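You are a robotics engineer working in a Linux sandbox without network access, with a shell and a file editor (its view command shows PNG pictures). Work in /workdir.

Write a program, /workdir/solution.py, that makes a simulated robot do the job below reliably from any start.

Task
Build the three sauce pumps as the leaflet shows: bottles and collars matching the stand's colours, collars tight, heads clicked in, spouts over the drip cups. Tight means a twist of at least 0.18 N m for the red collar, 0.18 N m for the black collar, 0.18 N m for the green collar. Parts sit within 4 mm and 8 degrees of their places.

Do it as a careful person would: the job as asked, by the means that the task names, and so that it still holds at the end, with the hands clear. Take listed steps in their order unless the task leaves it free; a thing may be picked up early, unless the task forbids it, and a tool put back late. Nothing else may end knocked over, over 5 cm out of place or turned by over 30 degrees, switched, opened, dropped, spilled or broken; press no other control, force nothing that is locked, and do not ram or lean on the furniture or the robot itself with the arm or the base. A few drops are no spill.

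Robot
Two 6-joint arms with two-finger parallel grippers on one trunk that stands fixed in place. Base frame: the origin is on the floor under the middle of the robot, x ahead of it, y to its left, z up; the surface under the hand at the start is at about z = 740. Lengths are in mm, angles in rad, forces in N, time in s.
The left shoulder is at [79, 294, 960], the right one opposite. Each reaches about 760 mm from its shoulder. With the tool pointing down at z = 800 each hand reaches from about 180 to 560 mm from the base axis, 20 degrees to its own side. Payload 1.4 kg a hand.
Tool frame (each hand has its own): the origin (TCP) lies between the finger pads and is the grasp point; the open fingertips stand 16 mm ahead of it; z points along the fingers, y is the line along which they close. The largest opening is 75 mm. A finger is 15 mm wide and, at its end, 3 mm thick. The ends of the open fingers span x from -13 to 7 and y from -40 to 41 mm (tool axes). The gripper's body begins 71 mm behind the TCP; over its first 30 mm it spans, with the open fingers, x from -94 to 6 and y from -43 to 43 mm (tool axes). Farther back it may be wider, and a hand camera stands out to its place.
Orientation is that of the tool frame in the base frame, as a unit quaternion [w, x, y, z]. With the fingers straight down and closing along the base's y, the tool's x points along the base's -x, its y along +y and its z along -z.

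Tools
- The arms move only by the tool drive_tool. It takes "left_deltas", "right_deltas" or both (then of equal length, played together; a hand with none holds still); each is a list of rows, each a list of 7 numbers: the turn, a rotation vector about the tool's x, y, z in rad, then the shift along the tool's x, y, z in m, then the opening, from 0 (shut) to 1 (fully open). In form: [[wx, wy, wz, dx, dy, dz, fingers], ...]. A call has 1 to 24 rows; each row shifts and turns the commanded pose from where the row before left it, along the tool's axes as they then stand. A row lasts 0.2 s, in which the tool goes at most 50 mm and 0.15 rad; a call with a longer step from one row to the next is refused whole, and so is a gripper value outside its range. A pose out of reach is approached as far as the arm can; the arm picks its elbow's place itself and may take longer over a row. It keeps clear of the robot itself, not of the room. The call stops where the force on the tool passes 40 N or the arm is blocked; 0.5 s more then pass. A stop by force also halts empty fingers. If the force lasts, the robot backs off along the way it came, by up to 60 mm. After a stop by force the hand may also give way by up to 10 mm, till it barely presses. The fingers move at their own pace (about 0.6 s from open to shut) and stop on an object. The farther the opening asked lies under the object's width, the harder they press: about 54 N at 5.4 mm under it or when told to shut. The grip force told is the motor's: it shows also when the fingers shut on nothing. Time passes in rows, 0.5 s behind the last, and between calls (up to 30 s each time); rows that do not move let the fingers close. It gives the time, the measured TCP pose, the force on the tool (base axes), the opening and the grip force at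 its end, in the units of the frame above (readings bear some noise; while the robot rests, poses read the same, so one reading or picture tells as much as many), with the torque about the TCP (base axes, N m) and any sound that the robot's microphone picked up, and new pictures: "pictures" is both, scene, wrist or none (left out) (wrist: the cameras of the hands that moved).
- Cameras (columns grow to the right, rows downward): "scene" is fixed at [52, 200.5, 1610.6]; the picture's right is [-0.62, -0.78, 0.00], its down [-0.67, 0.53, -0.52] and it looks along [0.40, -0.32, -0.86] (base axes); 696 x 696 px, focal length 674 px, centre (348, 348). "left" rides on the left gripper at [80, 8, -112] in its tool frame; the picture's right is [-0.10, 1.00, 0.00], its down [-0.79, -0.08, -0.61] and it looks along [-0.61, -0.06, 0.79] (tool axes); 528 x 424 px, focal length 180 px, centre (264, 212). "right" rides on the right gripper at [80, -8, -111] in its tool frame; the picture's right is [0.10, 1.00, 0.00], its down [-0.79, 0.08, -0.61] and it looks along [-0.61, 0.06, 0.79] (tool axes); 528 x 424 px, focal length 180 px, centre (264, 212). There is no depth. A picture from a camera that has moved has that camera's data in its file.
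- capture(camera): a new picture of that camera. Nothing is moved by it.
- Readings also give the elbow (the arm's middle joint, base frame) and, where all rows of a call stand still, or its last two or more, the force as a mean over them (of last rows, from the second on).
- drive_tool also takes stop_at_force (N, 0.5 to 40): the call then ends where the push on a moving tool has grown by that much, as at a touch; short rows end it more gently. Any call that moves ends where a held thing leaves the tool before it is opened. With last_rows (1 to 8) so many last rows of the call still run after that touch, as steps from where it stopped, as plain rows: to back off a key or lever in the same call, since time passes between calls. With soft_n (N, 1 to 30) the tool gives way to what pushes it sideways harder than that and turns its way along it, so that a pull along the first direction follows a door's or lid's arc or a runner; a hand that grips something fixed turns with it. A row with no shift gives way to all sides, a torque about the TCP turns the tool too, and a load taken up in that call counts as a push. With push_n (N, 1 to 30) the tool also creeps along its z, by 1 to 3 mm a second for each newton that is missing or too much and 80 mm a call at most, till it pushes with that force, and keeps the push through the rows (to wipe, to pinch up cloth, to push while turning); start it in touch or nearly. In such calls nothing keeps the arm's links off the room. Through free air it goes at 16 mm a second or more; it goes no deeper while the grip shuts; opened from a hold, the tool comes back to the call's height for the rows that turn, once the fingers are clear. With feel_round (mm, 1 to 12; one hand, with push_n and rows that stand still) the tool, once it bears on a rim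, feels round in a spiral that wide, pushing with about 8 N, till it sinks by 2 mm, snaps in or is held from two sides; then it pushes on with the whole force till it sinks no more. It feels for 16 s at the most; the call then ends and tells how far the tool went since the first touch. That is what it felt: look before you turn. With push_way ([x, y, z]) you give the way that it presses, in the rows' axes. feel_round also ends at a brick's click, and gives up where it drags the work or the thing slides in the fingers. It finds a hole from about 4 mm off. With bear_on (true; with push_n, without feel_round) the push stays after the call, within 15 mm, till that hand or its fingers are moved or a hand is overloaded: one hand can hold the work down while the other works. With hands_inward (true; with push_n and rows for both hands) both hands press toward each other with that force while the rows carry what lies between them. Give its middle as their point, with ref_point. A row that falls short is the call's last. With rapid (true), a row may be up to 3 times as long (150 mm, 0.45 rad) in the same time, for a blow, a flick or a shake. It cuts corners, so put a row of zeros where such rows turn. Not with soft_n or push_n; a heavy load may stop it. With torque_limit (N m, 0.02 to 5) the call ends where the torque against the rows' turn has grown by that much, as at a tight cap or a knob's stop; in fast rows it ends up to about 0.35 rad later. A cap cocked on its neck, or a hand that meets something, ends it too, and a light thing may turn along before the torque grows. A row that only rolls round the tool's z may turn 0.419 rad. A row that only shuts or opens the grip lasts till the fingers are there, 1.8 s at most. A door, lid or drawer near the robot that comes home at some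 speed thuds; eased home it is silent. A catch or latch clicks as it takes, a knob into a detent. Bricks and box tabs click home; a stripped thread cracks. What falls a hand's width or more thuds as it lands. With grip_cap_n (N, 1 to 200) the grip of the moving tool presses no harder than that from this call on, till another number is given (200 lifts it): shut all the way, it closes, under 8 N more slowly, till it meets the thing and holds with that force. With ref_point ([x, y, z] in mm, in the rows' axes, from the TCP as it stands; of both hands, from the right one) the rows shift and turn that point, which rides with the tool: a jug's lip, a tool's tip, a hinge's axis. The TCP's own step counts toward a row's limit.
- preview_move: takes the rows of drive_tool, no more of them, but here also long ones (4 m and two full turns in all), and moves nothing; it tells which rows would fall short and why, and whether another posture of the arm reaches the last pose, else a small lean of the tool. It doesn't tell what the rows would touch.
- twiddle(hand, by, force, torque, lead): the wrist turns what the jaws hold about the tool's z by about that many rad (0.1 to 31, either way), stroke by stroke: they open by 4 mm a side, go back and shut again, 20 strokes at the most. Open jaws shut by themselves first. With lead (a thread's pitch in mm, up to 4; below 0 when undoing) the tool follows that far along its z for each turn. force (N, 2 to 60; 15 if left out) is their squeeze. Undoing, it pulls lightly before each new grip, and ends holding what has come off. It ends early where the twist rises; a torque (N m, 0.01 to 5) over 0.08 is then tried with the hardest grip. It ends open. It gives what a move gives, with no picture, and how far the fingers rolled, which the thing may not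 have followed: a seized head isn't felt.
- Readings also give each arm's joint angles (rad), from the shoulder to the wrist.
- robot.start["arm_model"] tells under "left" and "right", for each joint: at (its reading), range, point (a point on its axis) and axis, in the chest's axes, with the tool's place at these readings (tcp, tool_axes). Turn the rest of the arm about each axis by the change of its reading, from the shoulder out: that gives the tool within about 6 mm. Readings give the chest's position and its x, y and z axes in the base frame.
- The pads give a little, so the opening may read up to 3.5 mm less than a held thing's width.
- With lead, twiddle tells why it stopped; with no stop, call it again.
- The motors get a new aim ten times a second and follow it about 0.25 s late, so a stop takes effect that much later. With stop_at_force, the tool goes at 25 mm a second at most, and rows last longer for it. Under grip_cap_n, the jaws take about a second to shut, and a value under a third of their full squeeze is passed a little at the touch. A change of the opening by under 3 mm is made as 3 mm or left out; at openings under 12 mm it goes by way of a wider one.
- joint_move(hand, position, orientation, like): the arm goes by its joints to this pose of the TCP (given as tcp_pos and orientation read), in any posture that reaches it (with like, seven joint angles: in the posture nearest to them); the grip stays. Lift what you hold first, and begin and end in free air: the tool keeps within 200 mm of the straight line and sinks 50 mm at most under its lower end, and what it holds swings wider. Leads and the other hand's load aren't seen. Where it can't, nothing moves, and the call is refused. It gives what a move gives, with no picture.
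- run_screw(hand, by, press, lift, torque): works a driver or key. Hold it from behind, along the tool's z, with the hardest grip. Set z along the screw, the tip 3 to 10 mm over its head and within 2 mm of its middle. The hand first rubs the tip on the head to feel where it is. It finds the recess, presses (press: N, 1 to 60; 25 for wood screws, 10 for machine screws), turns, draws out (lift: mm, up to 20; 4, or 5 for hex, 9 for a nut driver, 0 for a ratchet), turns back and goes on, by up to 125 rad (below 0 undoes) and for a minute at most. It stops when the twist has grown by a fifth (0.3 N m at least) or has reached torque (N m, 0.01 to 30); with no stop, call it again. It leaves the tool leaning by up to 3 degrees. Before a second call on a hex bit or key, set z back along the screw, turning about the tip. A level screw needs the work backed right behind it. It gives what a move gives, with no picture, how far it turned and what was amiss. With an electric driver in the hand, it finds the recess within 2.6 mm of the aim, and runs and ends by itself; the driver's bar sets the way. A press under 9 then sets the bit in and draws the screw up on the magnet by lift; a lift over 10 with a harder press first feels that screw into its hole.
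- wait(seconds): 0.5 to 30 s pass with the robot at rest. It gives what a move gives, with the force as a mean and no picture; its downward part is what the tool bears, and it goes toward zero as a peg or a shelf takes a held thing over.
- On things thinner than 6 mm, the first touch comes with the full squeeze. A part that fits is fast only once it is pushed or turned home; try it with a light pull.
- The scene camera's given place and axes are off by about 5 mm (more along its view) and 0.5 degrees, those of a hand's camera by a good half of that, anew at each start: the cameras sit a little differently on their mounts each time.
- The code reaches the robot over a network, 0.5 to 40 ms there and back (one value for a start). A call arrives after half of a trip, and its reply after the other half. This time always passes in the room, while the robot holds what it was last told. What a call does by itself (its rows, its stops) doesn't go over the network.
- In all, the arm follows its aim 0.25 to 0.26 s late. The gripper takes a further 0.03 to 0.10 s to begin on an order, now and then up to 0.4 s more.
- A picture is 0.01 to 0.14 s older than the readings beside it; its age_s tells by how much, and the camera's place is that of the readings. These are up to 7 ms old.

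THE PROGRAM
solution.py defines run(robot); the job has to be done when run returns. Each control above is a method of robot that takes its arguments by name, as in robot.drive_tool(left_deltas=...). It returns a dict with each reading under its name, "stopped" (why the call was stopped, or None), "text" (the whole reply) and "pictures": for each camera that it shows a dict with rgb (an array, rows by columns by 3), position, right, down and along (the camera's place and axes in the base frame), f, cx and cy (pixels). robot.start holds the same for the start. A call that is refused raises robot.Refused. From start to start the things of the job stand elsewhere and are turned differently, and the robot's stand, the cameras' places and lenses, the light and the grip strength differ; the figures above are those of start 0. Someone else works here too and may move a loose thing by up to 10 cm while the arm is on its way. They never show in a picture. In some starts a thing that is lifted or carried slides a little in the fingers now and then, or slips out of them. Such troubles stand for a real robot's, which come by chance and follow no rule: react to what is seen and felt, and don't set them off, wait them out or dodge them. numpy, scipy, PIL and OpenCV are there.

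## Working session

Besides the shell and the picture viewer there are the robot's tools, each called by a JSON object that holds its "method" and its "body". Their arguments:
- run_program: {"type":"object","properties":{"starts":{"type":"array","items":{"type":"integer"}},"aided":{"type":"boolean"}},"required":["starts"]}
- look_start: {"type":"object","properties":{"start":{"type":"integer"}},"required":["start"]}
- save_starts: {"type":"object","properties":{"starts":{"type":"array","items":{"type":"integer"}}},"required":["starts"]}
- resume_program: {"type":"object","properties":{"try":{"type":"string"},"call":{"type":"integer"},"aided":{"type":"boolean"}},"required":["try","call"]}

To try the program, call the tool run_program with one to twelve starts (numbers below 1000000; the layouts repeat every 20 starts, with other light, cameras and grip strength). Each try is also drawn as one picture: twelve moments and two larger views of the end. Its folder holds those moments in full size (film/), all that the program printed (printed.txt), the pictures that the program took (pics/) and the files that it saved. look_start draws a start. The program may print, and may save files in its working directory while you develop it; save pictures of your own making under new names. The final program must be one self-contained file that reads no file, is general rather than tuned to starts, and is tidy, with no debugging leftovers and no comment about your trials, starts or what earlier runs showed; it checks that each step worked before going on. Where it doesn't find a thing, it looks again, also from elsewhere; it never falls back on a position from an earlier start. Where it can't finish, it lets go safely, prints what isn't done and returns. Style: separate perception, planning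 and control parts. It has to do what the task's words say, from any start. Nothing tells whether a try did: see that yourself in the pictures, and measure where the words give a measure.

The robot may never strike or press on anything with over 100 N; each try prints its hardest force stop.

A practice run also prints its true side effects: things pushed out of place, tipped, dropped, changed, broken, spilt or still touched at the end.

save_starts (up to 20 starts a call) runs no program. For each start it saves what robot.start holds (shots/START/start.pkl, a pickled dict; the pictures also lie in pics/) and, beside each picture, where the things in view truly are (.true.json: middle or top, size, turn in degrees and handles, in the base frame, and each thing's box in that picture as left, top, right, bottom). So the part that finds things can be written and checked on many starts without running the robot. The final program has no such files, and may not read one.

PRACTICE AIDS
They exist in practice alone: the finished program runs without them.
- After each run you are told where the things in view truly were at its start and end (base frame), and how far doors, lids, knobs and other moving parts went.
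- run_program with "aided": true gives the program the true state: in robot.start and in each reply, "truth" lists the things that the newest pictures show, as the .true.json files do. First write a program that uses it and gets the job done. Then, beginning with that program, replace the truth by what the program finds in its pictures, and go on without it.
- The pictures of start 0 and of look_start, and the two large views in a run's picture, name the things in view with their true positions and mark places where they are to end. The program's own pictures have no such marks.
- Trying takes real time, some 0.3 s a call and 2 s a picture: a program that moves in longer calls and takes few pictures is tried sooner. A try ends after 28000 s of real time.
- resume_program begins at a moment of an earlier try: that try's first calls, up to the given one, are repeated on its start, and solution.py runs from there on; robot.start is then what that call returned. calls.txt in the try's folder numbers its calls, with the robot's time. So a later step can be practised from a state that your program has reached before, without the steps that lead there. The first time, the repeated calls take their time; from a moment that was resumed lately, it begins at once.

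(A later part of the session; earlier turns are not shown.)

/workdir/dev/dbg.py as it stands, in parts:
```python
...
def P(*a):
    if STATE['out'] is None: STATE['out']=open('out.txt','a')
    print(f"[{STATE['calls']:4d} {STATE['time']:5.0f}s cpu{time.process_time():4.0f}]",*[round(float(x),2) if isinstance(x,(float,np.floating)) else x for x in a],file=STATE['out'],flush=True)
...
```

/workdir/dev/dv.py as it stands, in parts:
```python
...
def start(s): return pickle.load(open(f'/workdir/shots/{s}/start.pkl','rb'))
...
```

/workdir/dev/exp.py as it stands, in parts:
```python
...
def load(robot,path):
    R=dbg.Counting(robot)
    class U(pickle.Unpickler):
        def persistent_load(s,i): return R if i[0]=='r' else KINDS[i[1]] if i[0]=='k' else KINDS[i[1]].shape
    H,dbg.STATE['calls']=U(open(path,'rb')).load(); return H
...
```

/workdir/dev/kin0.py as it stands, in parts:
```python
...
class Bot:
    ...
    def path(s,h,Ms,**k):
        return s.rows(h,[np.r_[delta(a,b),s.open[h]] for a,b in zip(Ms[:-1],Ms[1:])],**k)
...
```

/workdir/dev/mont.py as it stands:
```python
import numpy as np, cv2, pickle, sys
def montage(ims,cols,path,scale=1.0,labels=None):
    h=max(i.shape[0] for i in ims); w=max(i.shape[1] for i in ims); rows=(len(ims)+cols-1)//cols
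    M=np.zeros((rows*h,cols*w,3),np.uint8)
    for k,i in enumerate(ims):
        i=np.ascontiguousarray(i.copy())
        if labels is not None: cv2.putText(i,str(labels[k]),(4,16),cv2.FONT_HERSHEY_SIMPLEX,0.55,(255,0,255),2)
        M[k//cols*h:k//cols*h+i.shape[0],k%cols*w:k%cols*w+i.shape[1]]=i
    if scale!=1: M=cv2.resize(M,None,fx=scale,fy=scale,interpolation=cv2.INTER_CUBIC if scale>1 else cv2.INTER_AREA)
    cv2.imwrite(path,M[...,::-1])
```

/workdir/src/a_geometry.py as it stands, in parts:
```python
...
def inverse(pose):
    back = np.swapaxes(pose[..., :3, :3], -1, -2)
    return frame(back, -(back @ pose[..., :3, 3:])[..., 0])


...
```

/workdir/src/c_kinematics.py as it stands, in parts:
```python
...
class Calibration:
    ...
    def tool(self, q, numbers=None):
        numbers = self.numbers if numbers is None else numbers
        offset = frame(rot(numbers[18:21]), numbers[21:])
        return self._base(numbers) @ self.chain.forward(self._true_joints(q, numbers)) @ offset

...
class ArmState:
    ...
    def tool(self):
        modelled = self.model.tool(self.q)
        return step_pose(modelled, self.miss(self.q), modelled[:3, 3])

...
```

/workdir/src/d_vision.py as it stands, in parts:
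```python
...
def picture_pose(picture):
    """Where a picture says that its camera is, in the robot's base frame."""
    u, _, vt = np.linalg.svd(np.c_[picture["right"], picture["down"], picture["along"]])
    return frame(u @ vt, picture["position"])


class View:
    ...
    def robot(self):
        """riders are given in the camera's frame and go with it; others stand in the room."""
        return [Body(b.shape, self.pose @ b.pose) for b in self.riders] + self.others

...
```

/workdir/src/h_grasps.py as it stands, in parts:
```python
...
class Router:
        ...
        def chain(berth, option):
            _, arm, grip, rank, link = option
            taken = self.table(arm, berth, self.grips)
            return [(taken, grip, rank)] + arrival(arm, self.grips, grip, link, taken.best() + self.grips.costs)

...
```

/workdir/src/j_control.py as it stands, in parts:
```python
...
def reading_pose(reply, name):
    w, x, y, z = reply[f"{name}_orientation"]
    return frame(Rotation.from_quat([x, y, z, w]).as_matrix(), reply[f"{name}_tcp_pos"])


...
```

```bash
cd /workdir/runs/009_start0 && cat out.txt; grep -v '| *$' replies.txt | cut -c1-260 | tail; cat > /workdir/dev/show.py <<'E'
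import sys,glob,cv2; sys.path.insert(0,'/workdir/dev')
from mont import montage
"usage: show.py run first last [cols] [filter]"
d=glob.glob(f'/workdir/runs/{sys.argv[1]}*')[0]; a,b=int(sys.argv[2]),int(sys.argv[3])
F=[f for f in sorted(glob.glob(d+'/dbg/*.jpg')) if a<=int(f.split('/')[-1][:4])<=b and (len(sys.argv)<6 or sys.argv[5] in f)]
cols=int(sys.argv[4]) if len(sys.argv)>4 else 4; w=min(560,1600//cols)
montage([cv2.resize(i:=cv2.imread(f)[...,::-1],(w,w*i.shape[0]//i.shape[1]),interpolation=cv2.INTER_AREA) for f in F[:cols*4]],cols,'/workdir/pics/m.png'); print(len(F))
E
python /workdir/dev/show.py 009 25 99 5
```

```text
[  29    38s cpu   3] PLAN drip cup red 0.06 r(-21,200,22 w45 tilt10) r(-11,80,30 w45 tilt10)
[  34    45s cpu   3]   refit drip cup [ 0.   0.2 -0.   0.3 -0.3 -0.4] 85 0.75
[  37    48s cpu   4]   refit drip cup [-0.9 -1.4  0.   0.8  0.6  0.1] 52 0.86
[  37    48s cpu   4] at grip None [-0.8 -1.3  0.2 -2.3  1.2 -0.5]
[  41    52s cpu   4] shut 43.1 44.6 14.8
[  44    53s cpu   4]   in hand drip cup [ 0.2  1.7  0.   1.  -0.   0.5] 81 0.55
[  44    53s cpu   4] lifted None 43.1
[  44    53s cpu   4] LEAVE 0.02 r(-12,81,30 w44 tilt8)
[  48    61s cpu   4]   in hand drip cup [ 0.1 -0.3  0.  -2.7  0.3  0.6] 48 0.63
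[  49    62s cpu   4] above [ 0.1 -0.2  0.1 -0.2 -0.5  0.2]
[  50    63s cpu   4] down None [-0.1  0.1  0.1  0.8 -0.2 -0. ] [0.9 0.6 1.1]
[  55    66s cpu   4]   refit drip cup [-0.1  0.3 -0.   0.3 -0.6 -0.2] 39 0.82
[  55    66s cpu   4] SAVED drip cup
[  55    66s cpu   5] PLAN red bottle red 1.58 r(13,304,57 w55 tilt40) r(55,79,64 w55 tilt40)
[  59    72s cpu   5]   refit red bottle [ 0.   0.  -0.4  1.2  0.5 -1. ] 106 0.7
[  62    74s cpu   5]   refit red bottle [-0.   0.2 -0.4 -0.6  0.5  0.2] 52 0.74
[  62    74s cpu   5] at grip stopped in row 3 (right hand): the force on the tool changed by as much as was asked; the commanded pose now lies on the row's line, as far along as the tool got [ 0.6  0.2 -0.5  7.5  1.6 -9.4]
[  64    76s cpu   5] shut 54.2 54.8 42.6
[  67    78s cpu   5]   in hand red bottle [ 0.6 -0.4  0.3  0.1 -0.2  0.3] 66 0.75
[  67    78s cpu   5] lifted None 54.2
[  67    78s cpu   5] LEAVE 0.29 r(55,72,74 w55 tilt41)
[  71    88s cpu   5]   in hand red bottle [-1.  -0.5 -0.9 -0.6  0.6  0.8] 128 0.75
[  73    90s cpu   5] above [-0.  -0.2  0.1  0.7 -0.1  0.1]
[  74    92s cpu   5] down None [-0.   0.1  0.1 -0.5 -0.6  0.2] [-1.6  0.   2.7]
[  79    95s cpu   6]   refit red bottle [ 0.1 -0.1  0.1 -0.5  0.4 -1. ] 137 0.69
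[  79    95s cpu   6] PLAN green bottle green 2.98 r(113,304,71 w55 tilt60) r(49,-80,78 w55 tilt60)
[  83   103s cpu   6] NOT LOCATED 9 0.62
[  84   103s cpu   6]   refit green bottle [-0.   3.7  0.2  6.4 -1.8 -0.7] 55 0.65
[  87   106s cpu   6] NOT LOCATED 1 0.0
[  87   106s cpu   6]   refit green bottle [ 0.2 -3.7  0.7  0.2 -1.2  0.7] 55 0.06
[  87   106s cpu   6] at grip None [-1.4  1.  -0.1 -2.  -2.1 -7.9]
74 drive_tool {'stop_at_force': 9} | right joints allow a turn about the tool's z of: [0.349, -3.84]
75 drive_tool {} | right joints allow a turn about the tool's z of: [0.349, -3.84]
76 drive_tool {} | right joints allow a turn about the tool's z of: [0.349, -3.84]
77 drive_tool {} | right joints allow a turn about the tool's z of: [0.349, -3.84]
80 drive_tool {'grip_cap_n': 45} | right joints allow a turn about the tool's z of: [0.349, -3.84]
81 drive_tool {} | right joints allow a turn about the tool's z of: [1.396, -2.618]
82 drive_tool {} | right joints allow a turn about the tool's z of: [1.396, -2.618]
85 drive_tool {} | right joints allow a turn about the tool's z of: [1.396, -0.349]
86 drive_tool {'stop_at_force': 12} | right joints allow a turn about the tool's z of: [1.396, 0.0]
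88 drive_tool {} | right joints allow a turn about the tool's z of: [1.396, 0.0] stops so far: 1, the hardest at 40 N stopped in row 1 (right hand): the force on the tool passed its limit at 40 N (the readings are from after the stop); the commanded pose is no
16
```

View /workdir/pics/m.png

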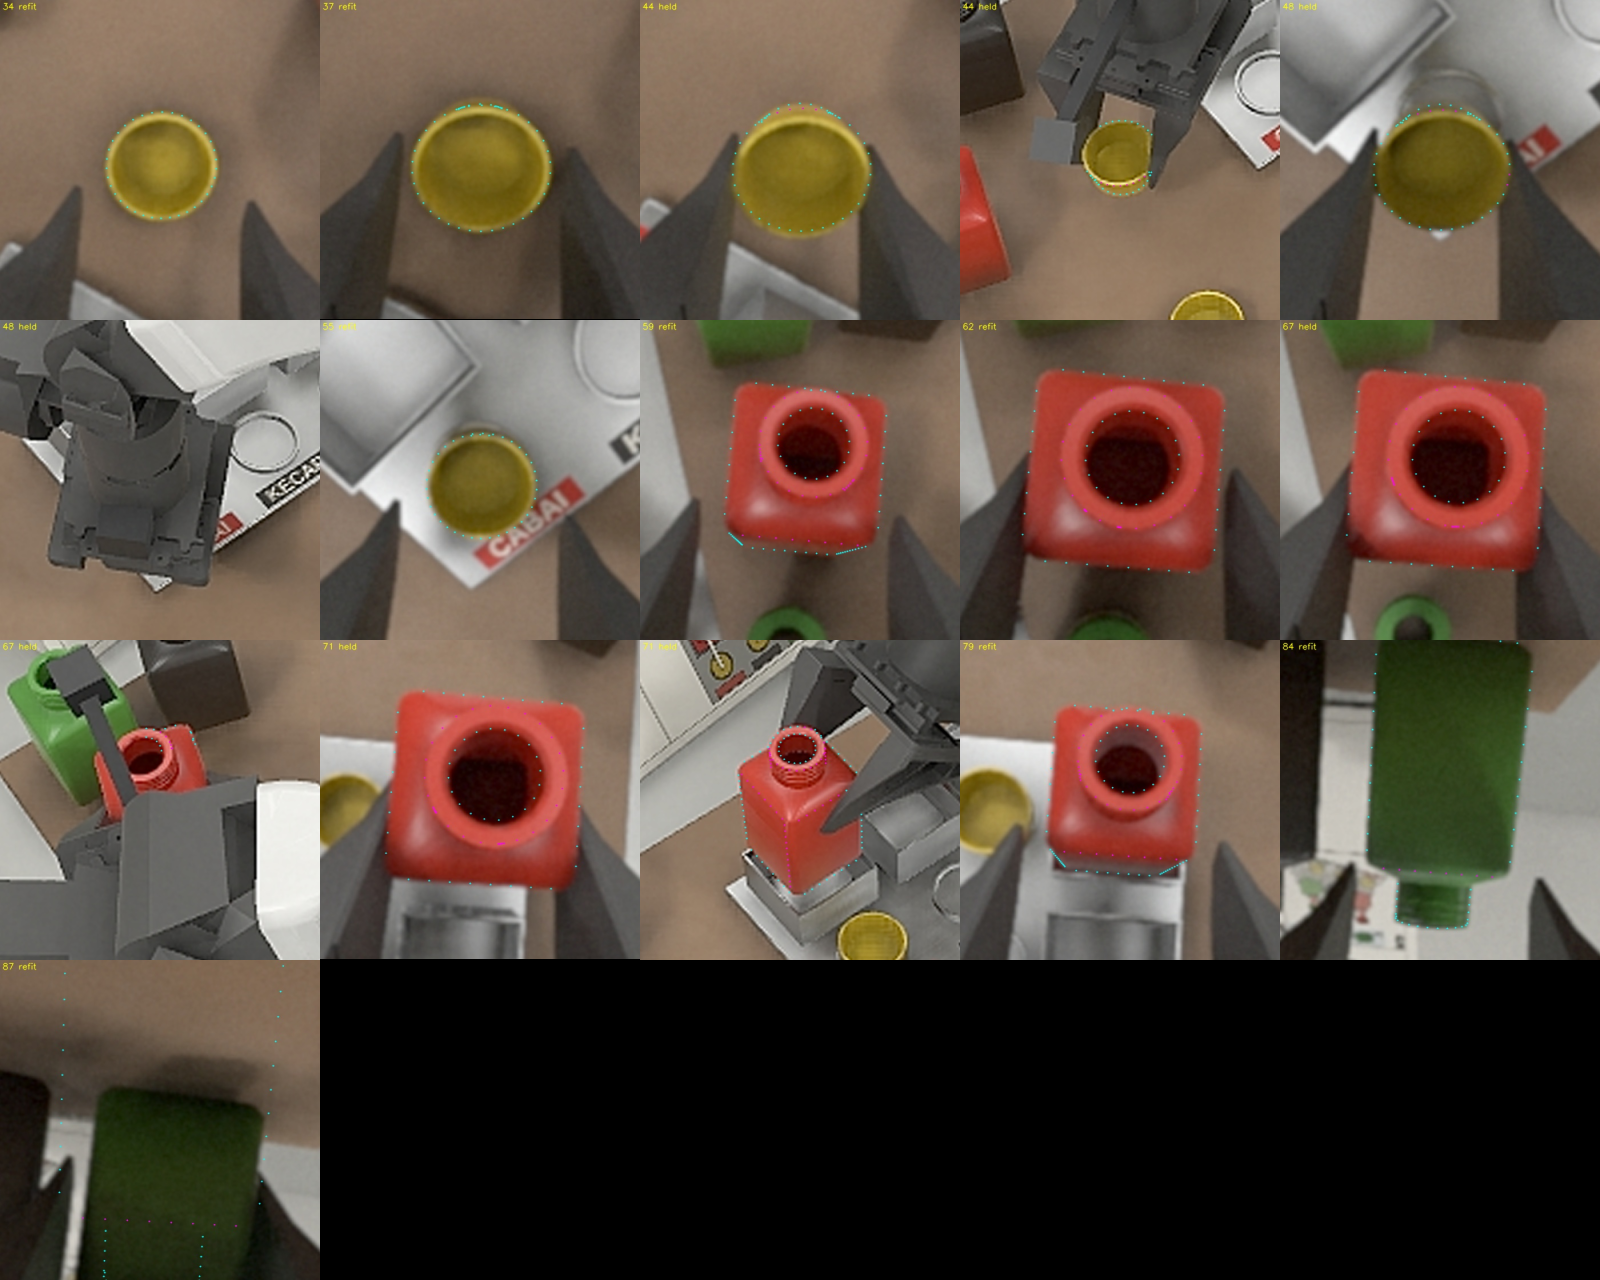

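```bash
cd /workdir/runs/009_start0 && ls pics | tail -8; python - <<'E'
import sys,glob,cv2; sys.path.insert(0,'/workdir/dev')
from mont import montage
F=sorted(glob.glob('pics/*right.png'))[-4:]+sorted(glob.glob('pics/*scene.png'))[-2:]
montage([cv2.resize(cv2.imread(f)[...,::-1],(528,424 if 'right' in f else 528)) for f in F],3,'/workdir/pics/n.png')
E
```

```text
092_scene.json
092_scene.png
097_right.json
097_right.png
098_scene.json
098_scene.png
101_right.json
101_right.png
```

View /workdir/pics/n.png

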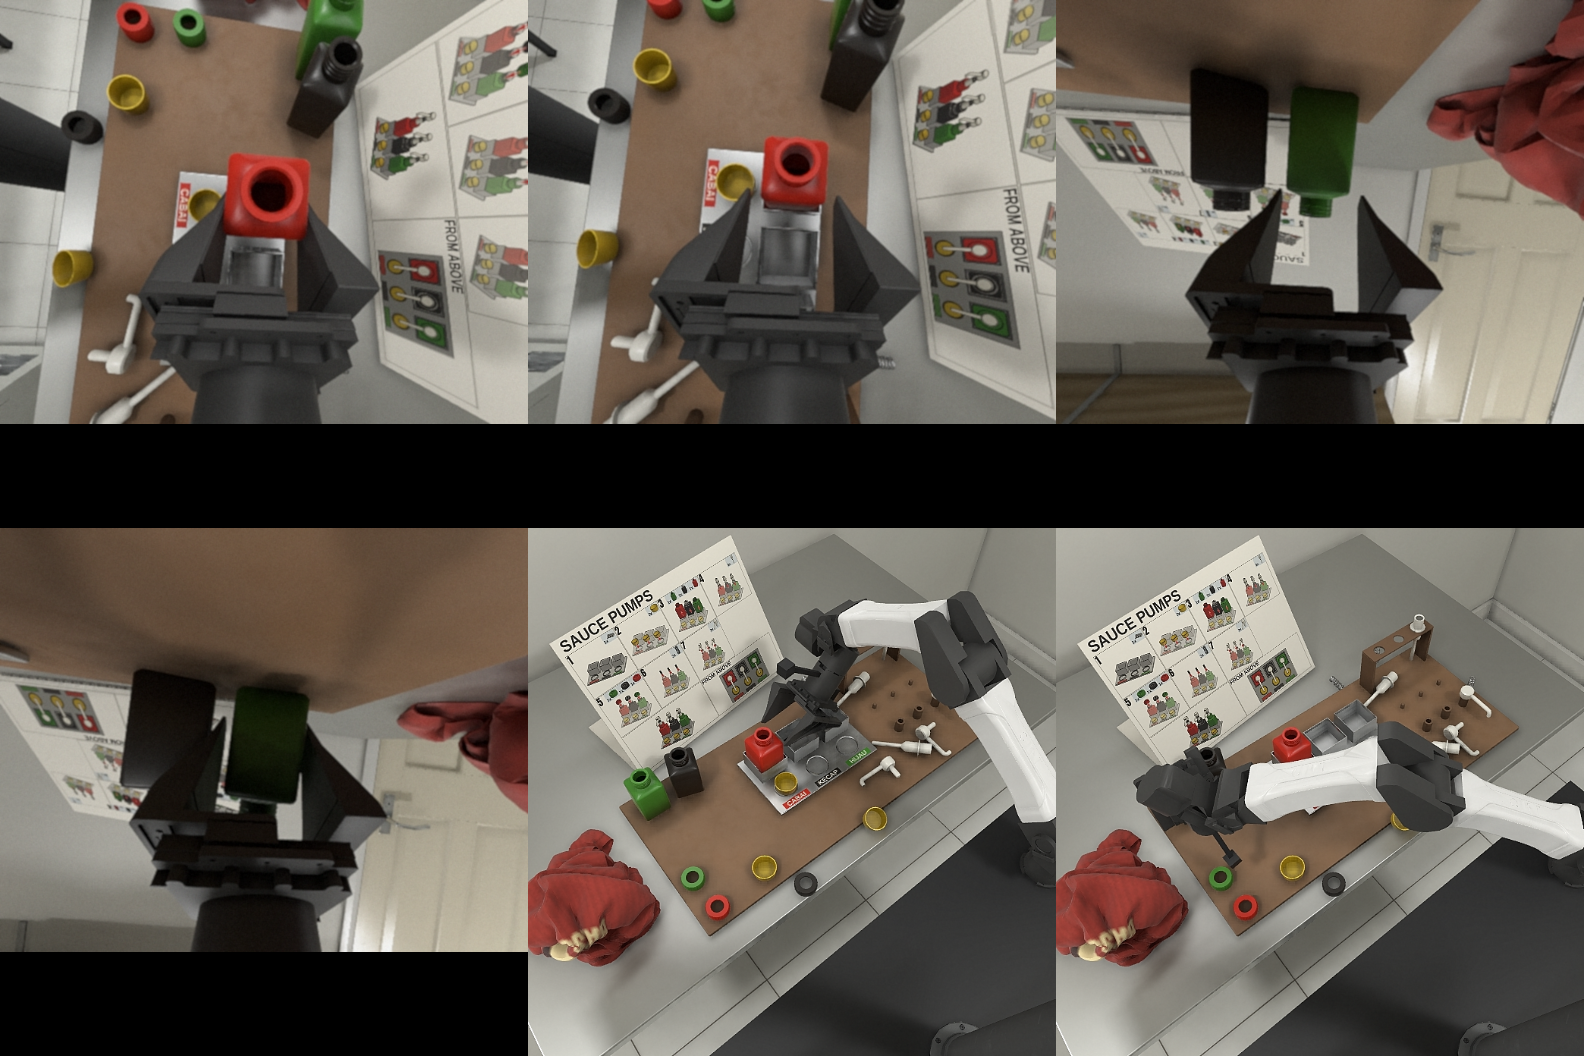

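View /workdir/runs/009_start0/film.png

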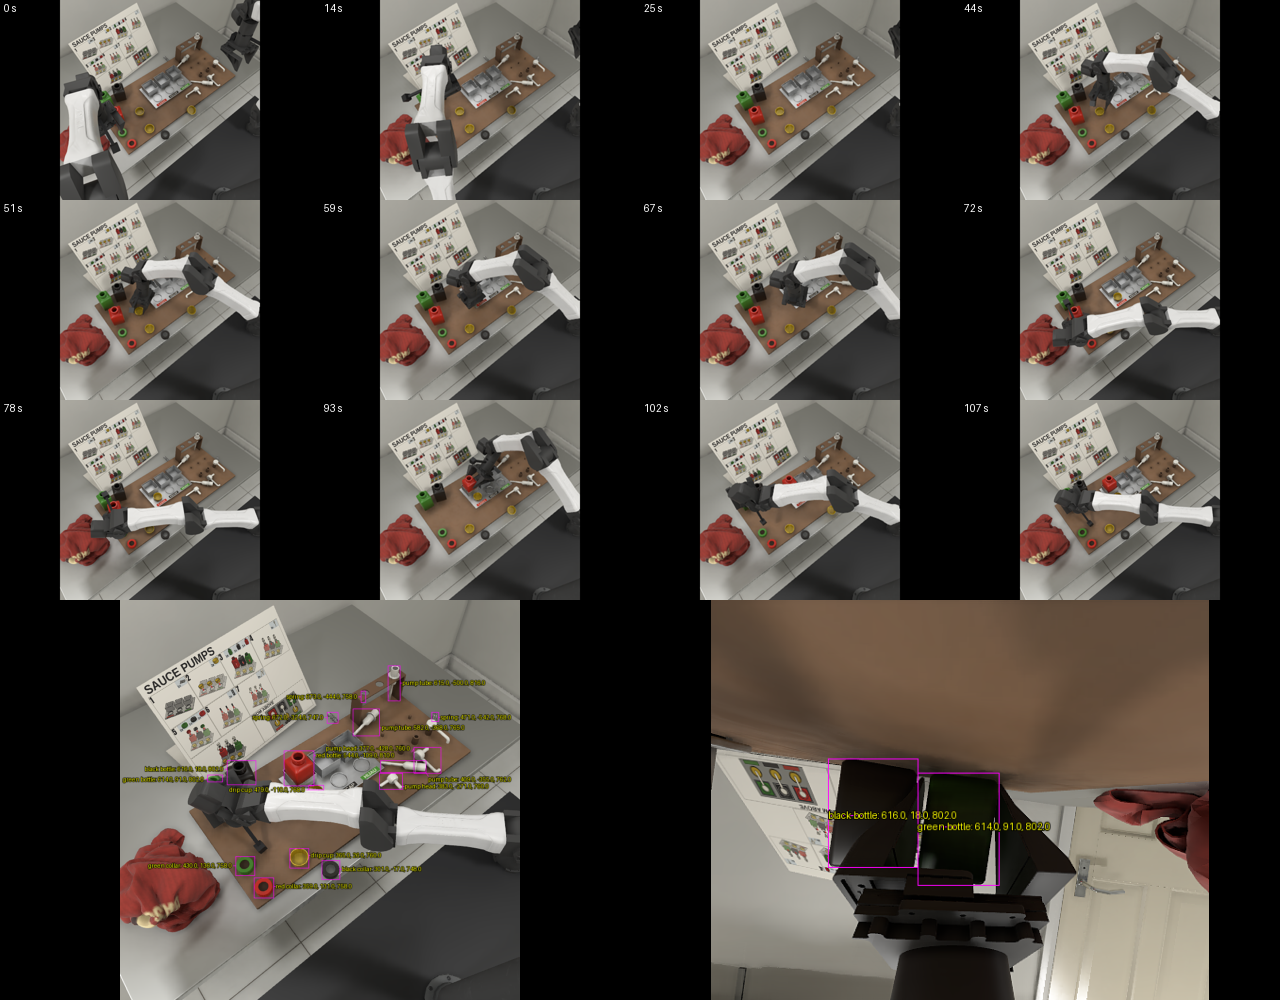

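```bash
cd /workdir/runs/009_start0 && cat pics/097_right.json; echo; cat pics/101_right.json; echo; tail -9 calls.txt; tail -3 replies.txt; cat printed.txt | tail -3
```

```text
{"position": [417.5, 127.2, 843.6], "right": [-0.0369, 0.9993, -0.008], "down": [-0.2018, 0.0003, 0.9794], "along": [0.9787, 0.0377, 0.2018], "f": 180.2, "cx": 264.0, "cy": 212.0, "age_s": 0.03}
{"position": [464.6, 126.2, 835.9], "right": [-0.038, 0.9993, 0.0093], "down": [-0.1609, -0.0153, 0.9868], "along": [0.9862, 0.036, 0.1614], "f": 180.2, "cx": 264.0, "cy": 212.0, "age_s": 0.042}
80 96.7 s drive_tool
81 102.2 s drive_tool
82 103.1 s drive_tool
83 103.1 s capture
84 103.1 s capture
85 104.4 s drive_tool
86 105.9 s drive_tool
87 105.9 s capture
88 106.7 s drive_tool
85 drive_tool {} | right joints allow a turn about the tool's z of: [1.396, -0.349]
86 drive_tool {'stop_at_force': 12} | right joints allow a turn about the tool's z of: [1.396, 0.0]
88 drive_tool {} | right joints allow a turn about the tool's z of: [1.396, 0.0] stops so far: 1, the hardest at 40 N stopped in row 1 (right hand): the force on the tool passed its limit at 40 N (the readings are from after the stop); the commanded pose is now the measured one
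  File "/workdir/src/j_control.py", line 95, in settle
    raise Setback(stopped)
j_control.Setback: stopped in row 1 (right hand): the force on the tool passed its limit at 40 N (the readings are from after the stop); the commanded pose is now the measured one
```

```bash
cd /workdir && cat > dev/t.py <<'E'
from exp import *
from dv import *
np.set_printoptions(precision=3)
class R: start={}
H=load(R(),'runs/009_start0/drip cup.pkl'); W=H.world; a=W.arms[1]
st=start(0); mount=inverse(reading_pose(st,'right'))@picture_pose(st['pictures']['right'])
print(np.degrees(a.model.numbers[6:12]),a.model.numbers)
for n in('097','101'):
    pic=json.load(open(f'runs/009_start0/pics/{n}_right.json')); T=picture_pose(pic)@inverse(mount); q,s=a.chain.inverse(T); print(q,s,T[:3,3]); a.q=q
    print(' model cam',(a.tool@a.mount)[:3,3],'tool',a.tool[:3,3])
    pic['rgb']=cv2.imread(f'runs/009_start0/pics/{n}_right.png')[...,::-1]
E
python dev/t.py
```

```text
[-1.161 -0.571  0.655  5.006 -1.526  0.214] [-0.007 -0.014 -0.002  7.849 -3.598 -6.013 -0.02  -0.01   0.011  0.087 -0.027  0.004  0.     0.001  0.001  0.    -0.     0.     0.002 -0.004  0.    -0.376 -0.176 -1.48 ]
[0.864 1.086 0.966 0.147 2.298 0.54 ] 33.630083078622704 [552.352 132.748 866.781]
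 model cam [-55.133 296.409  75.773] tool [ 75.345 304.92   91.727]
[0.793 1.402 0.366 0.441 2.215 0.527] 1.014234565898846 [600.296 131.582 853.533]
 model cam [ -8.4   296.625  67.914] tool [122.725 304.382  77.787]
```

```bash
cd /workdir && cat > solution.py <<'E'
import sys; sys.path[:0]=['/workdir/src','/workdir/dev']
from exp import *
def run(robot):
    np.set_printoptions(precision=3)
    for k in range(7):
        r=robot.drive_tool(right_deltas=[[0,0,0,0,0,0.008*(k>0),0.89],[0,0,0,0,0,0,.89]],pictures='wrist')
        P(r['right_tcp_pos'],r['right_orientation'],r['right_joint angles'],r['right_elbow'],r['right_wrist_force'],r['stopped'])
E
```

```text
(no output)
```

{"method": "resume_program", "body": {"try": "009_start0", "call": 84, "aided": true}}

```text
start 0: the program ran to its end; ended at 110 s after 7 calls; force stops 0; side effects: none; picture: runs/010_start0/film.png
truly, at the start (base frame, mm): red bottle middle [504.0, 114.0, 802.0], turned 72.0 degrees; pump tube middle [582.0, -368.0, 765.0], turned 13.0 degrees; spring middle [673.0, -444.0, 758.0], turned 175.0 degrees; drip cup middle [320.0, -197.0, 756.0], turned 167.0 degrees; black bottle middle [608.0, 36.0, 802.0], turned 72.0 degrees; pump tube middle [410.0, -356.0, 762.0], turned -51.0 degrees; spring middle [672.0, -324.0, 747.0], turned -90.0 degrees; drip cup middle [469.0, 10.0, 760.0], turned 178.0 degrees; green bottle middle [610.0, 115.0, 802.0], turned -90.0 degrees; pump tube middle [615.0, -500.0, 816.0], turned -90.0 degrees; spring middle [471.0, -542.0, 768.0], turned -133.0 degrees; drip cup middle [365.0, 26.0, 760.0], turned -90.0 degrees; red collar middle [359.0, 131.0, 758.0], turned -92.0 degrees; pump head middle [377.0, -428.0, 760.0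], turned -178.0 degrees; black collar middle [301.0, -17.0, 748.0], turned 26.0 degrees; pump head middle [383.0, -271.0, 760.0], turned 85.0 degrees
truly, at the end (base frame, mm): red bottle middle [544.0, -109.0, 810.0], turned -180.0 degrees; pump tube middle [582.0, -368.0, 765.0], turned 13.0 degrees; spring middle [673.0, -444.0, 758.0], turned 175.0 degrees; drip cup middle [319.0, -197.0, 756.0], turned 167.0 degrees; black bottle middle [608.0, 36.0, 802.0], turned 72.0 degrees; pump tube middle [409.0, -355.0, 762.0], turned -51.0 degrees; spring middle [672.0, -324.0, 747.0], turned -90.0 degrees; drip cup middle [479.0, -110.0, 768.0], turned 8.0 degrees; green bottle middle [610.0, 115.0, 802.0], turned -90.0 degrees; pump tube middle [615.0, -500.0, 816.0], turned -90.0 degrees; spring middle [471.0, -542.0, 768.0], turned -133.0 degrees; drip cup middle [365.0, 26.0, 760.0], turned -90.0 degrees; red collar middle [359.0, 131.0, 758.0], turned -92.0 degrees; pump head middle [377.0, -428.0, 760.0], turned -178.0 degrees; black collar middle [301.0, -17.0, 748.0], turned 26.0 degrees; pump head middle [383.0, -271.0, 760.0], turned 85.0 degrees
```

```bash
cd /workdir/runs/010_start0 && cat out.txt; cat calls.txt | tail -3; python - <<'E'
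import sys,glob,cv2; sys.path.insert(0,'/workdir/dev')
from mont import montage
F=sorted(glob.glob('pics/*right.png'))[-8:]
montage([cv2.resize(cv2.imread(f)[...,::-1],(396,318)) for f in F],4,'/workdir/pics/n.png')
E
```

```text
[   0     0s cpu   1] [553.4, 133.3, 867.6] [0.528, 0.027, 0.848, 0.031] [0.864, 1.093, 0.0, 0.951, 0.157, 2.3, 0.543] [225.0, -107.0, 1081.8] [-2.5, -4.6, 0.9] None
[   0     0s cpu   1] [560.9, 133.0, 864.4] [0.531, 0.03, 0.846, 0.032] [0.855, 1.121, 0.0, 0.911, 0.161, 2.297, 0.539] [229.1, -106.1, 1075.2] [-5.4, -5.8, 0.7] None
[   0     0s cpu   1] [568.1, 133.4, 861.5] [0.531, 0.03, 0.846, 0.032] [0.846, 1.157, 0.0, 0.853, 0.176, 2.292, 0.532] [234.0, -104.0, 1066.0] [4.7, 7.0, -0.5] None
[   0     0s cpu   1] [575.0, 132.3, 856.8] [0.531, 0.031, 0.847, 0.03] [0.836, 1.189, 0.0, 0.808, 0.187, 2.283, 0.525] [238.1, -103.1, 1058.0] [-9.5, -11.1, 1.2] None
[   0     0s cpu   1] [582.3, 132.5, 853.9] [0.531, 0.03, 0.846, 0.032] [0.827, 1.227, 0.0, 0.747, 0.204, 2.276, 0.518] [241.9, -102.0, 1048.9] [-1.4, -0.8, 0.8] None
[   0     0s cpu   1] [589.2, 132.4, 849.8] [0.53, 0.03, 0.847, 0.032] [0.817, 1.267, 0.0, 0.682, 0.223, 2.267, 0.511] [245.9, -102.0, 1038.9] [-8.8, -8.6, 0.2] None
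[   0     0s cpu   1] [596.2, 132.6, 845.5] [0.53, 0.03, 0.847, 0.03] [0.81, 1.323, 0.0, 0.588, 0.262, 2.262, 0.506] [249.9, -99.9, 1024.9] [-8.2, -8.6, 1.1] None
89 108.2 s drive_tool
90 109.1 s drive_tool
91 110.0 s drive_tool
```

View /workdir/pics/n.png

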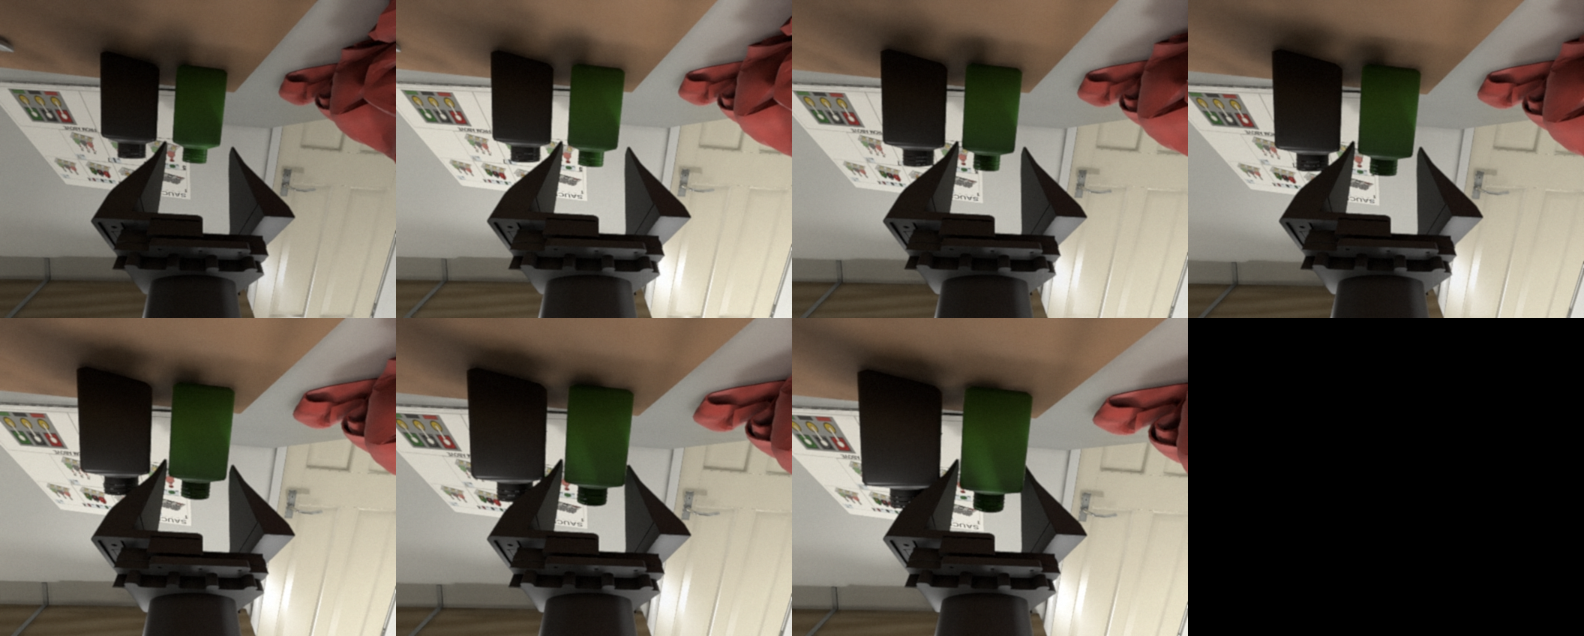

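```bash
cd /workdir && cat > solution.py <<'E'
import sys; sys.path[:0]=['/workdir/src','/workdir/dev']
from exp import *
def run(robot):
    np.set_printoptions(precision=3)
    r=robot.start; P(r['right_tcp_pos'],r['right_orientation'],r['right_joint angles'],r['right_elbow'],r['right_wrist_force'],r['text'])
    for k in range(4):
        r=robot.drive_tool(right_deltas=[[0,0,0,0,0,-0.008*(k>0),0.89],[0,0,0,0,0,0,.89]],pictures='wrist')
        P(r['right_tcp_pos'],r['right_orientation'],r['right_joint angles'],r['right_elbow'],r['right_wrist_force'],r['stopped'])
E
```

```text
(no output)
```

{"method": "resume_program", "body": {"try": "009_start0", "call": 86, "aided": true}}

```text
start 0: the program ran to its end; ended at 111 s after 4 calls; force stops 1, the hardest at 40 N; side effects: none; picture: runs/011_start0/film.png
truly, at the start (base frame, mm): red bottle middle [504.0, 114.0, 802.0], turned 72.0 degrees; pump tube middle [582.0, -368.0, 765.0], turned 13.0 degrees; spring middle [673.0, -444.0, 758.0], turned 175.0 degrees; drip cup middle [320.0, -197.0, 756.0], turned 167.0 degrees; black bottle middle [608.0, 36.0, 802.0], turned 72.0 degrees; pump tube middle [410.0, -356.0, 762.0], turned -51.0 degrees; spring middle [672.0, -324.0, 747.0], turned -90.0 degrees; drip cup middle [469.0, 10.0, 760.0], turned 178.0 degrees; green bottle middle [610.0, 115.0, 802.0], turned -90.0 degrees; pump tube middle [615.0, -500.0, 816.0], turned -90.0 degrees; spring middle [471.0, -542.0, 768.0], turned -133.0 degrees; drip cup middle [365.0, 26.0, 760.0], turned -90.0 degrees; red collar middle [359.0, 131.0, 758.0], turned -92.0 degrees; pump head middle [377.0, -428.0, 760.0], turned -178.0 degrees; black collar middle [301.0, -17.0, 748.0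], turned 26.0 degrees; pump head middle [383.0, -271.0, 760.0], turned 85.0 degrees
truly, at the end (base frame, mm): red bottle middle [544.0, -109.0, 810.0], turned -180.0 degrees; pump tube middle [583.0, -368.0, 765.0], turned 13.0 degrees; spring middle [673.0, -444.0, 758.0], turned 175.0 degrees; black bottle middle [614.0, 18.0, 802.0], turned 80.0 degrees; pump tube middle [409.0, -355.0, 762.0], turned -51.0 degrees; spring middle [672.0, -324.0, 747.0], turned -90.0 degrees; green bottle middle [613.0, 99.0, 802.0], turned -87.0 degrees; pump tube middle [615.0, -500.0, 816.0], turned -90.0 degrees; spring middle [471.0, -542.0, 768.0], turned -133.0 degrees; drip cup middle [365.0, 26.0, 760.0], turned -90.0 degrees; red collar middle [359.0, 131.0, 758.0], turned -92.0 degrees; pump head middle [377.0, -428.0, 760.0], turned -178.0 degrees; black collar middle [301.0, -17.0, 748.0], turned 26.0 degrees; pump head middle [383.0, -271.0, 760.0], turned 85.0 degrees; green collar middle [430.0, 136.0, 758.0], turned -90.0 degrees; pump head middle [421.0, -500.0, 773.0], turned -90.0 degrees
```

```bash
cd /workdir/runs/011_start0 && cat out.txt; python - <<'E'
import sys,glob,cv2; sys.path.insert(0,'/workdir/dev')
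from mont import montage
F=sorted(glob.glob('pics/*right.png'))[-4:]
montage([cv2.resize(cv2.imread(f)[...,::-1],(396,318)) for f in F],4,'/workdir/pics/n.png')
E
```

```text
[   0     0s cpu   0] [600.7, 131.8, 854.0] [0.51, 0.028, 0.859, 0.038] [0.792, 1.419, 0.0, 0.332, 0.459, 2.213, 0.525] [257.0, -100.0, 1000.1] [-4.7, -4.2, 3.0] time: 105.9
left_tcp_pos: [247.7, 500.1, 1020.9]
left_orientation: [0.124, -0.172, 0.974, 0.077]
left_wrist_force: [0.2, 1.0, 0.0]
left_wrist_torque: [-0.02, -0.01, 0.02]
left_opening: 24.8
left_grasp_force: 0.0
left_joint angles: [-0.757, -0.099, 0.0, 1.751, 1.196, 1.562, -0.407]
left_elbow: [55.9, 295.9, 1222.8]
right_tcp_pos: [600.7, 131.8, 854.0]
right_orientation: [0.51, 0.028, 0.859, 0.038]
right_wrist_force: [-4.7, -4.2, 3.0]
right_wrist_torque: [0.02, -0.02, -0.03]
right_opening: 61.1
right_grasp_force: 0.0
right_joint angles: [0.792, 1.419, 0.0, 0.332, 0.459, 2.213, 0.525]
right_elbow: [257.0, -100.0, 1000.1]
right joints allow a turn about the tool's z of: [1.396, 0.0]
chest position: [-0.0, -0.2, 960.0]
chest axes: [[1.0, 0.0, 0.0], [0.0, 1.0, 0.0], [0.0, 0.0, 1.0]]
[   0     0s cpu   0] [584.2, 116.9, 794.1] [0.47, 0.008, 0.883, -0.001] [0.794, 1.438, 0.0, 0.454, 0.45, 2.215, 0.532] [257.0, -98.9, 995.0] [-3.7, -3.8, 0.5] stopped in row 2 (right hand): the force on the tool passed its limit at 40 N (the readings are from after the stop); the commanded pose is now the measured one
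[   0     0s cpu   0] [577.2, 114.2, 794.8] [0.468, 0.005, 0.884, -0.006] [0.801, 1.367, 0.0, 0.588, 0.4, 2.218, 0.534] [254.0, -99.9, 1013.1] [5.9, 5.2, -1.3] None
[   0     0s cpu   0] [572.2, 116.0, 802.1] [0.471, 0.007, 0.882, -0.003] [0.808, 1.319, 0.0, 0.661, 0.367, 2.224, 0.541] [250.2, -101.1, 1026.0] [7.0, 6.3, -0.9] None
[   0     0s cpu   0] [565.2, 114.4, 804.6] [0.47, 0.006, 0.883, -0.004] [0.815, 1.272, 0.0, 0.744, 0.342, 2.229, 0.548] [246.9, -101.9, 1038.1] [6.5, 7.2, -1.5] None
```

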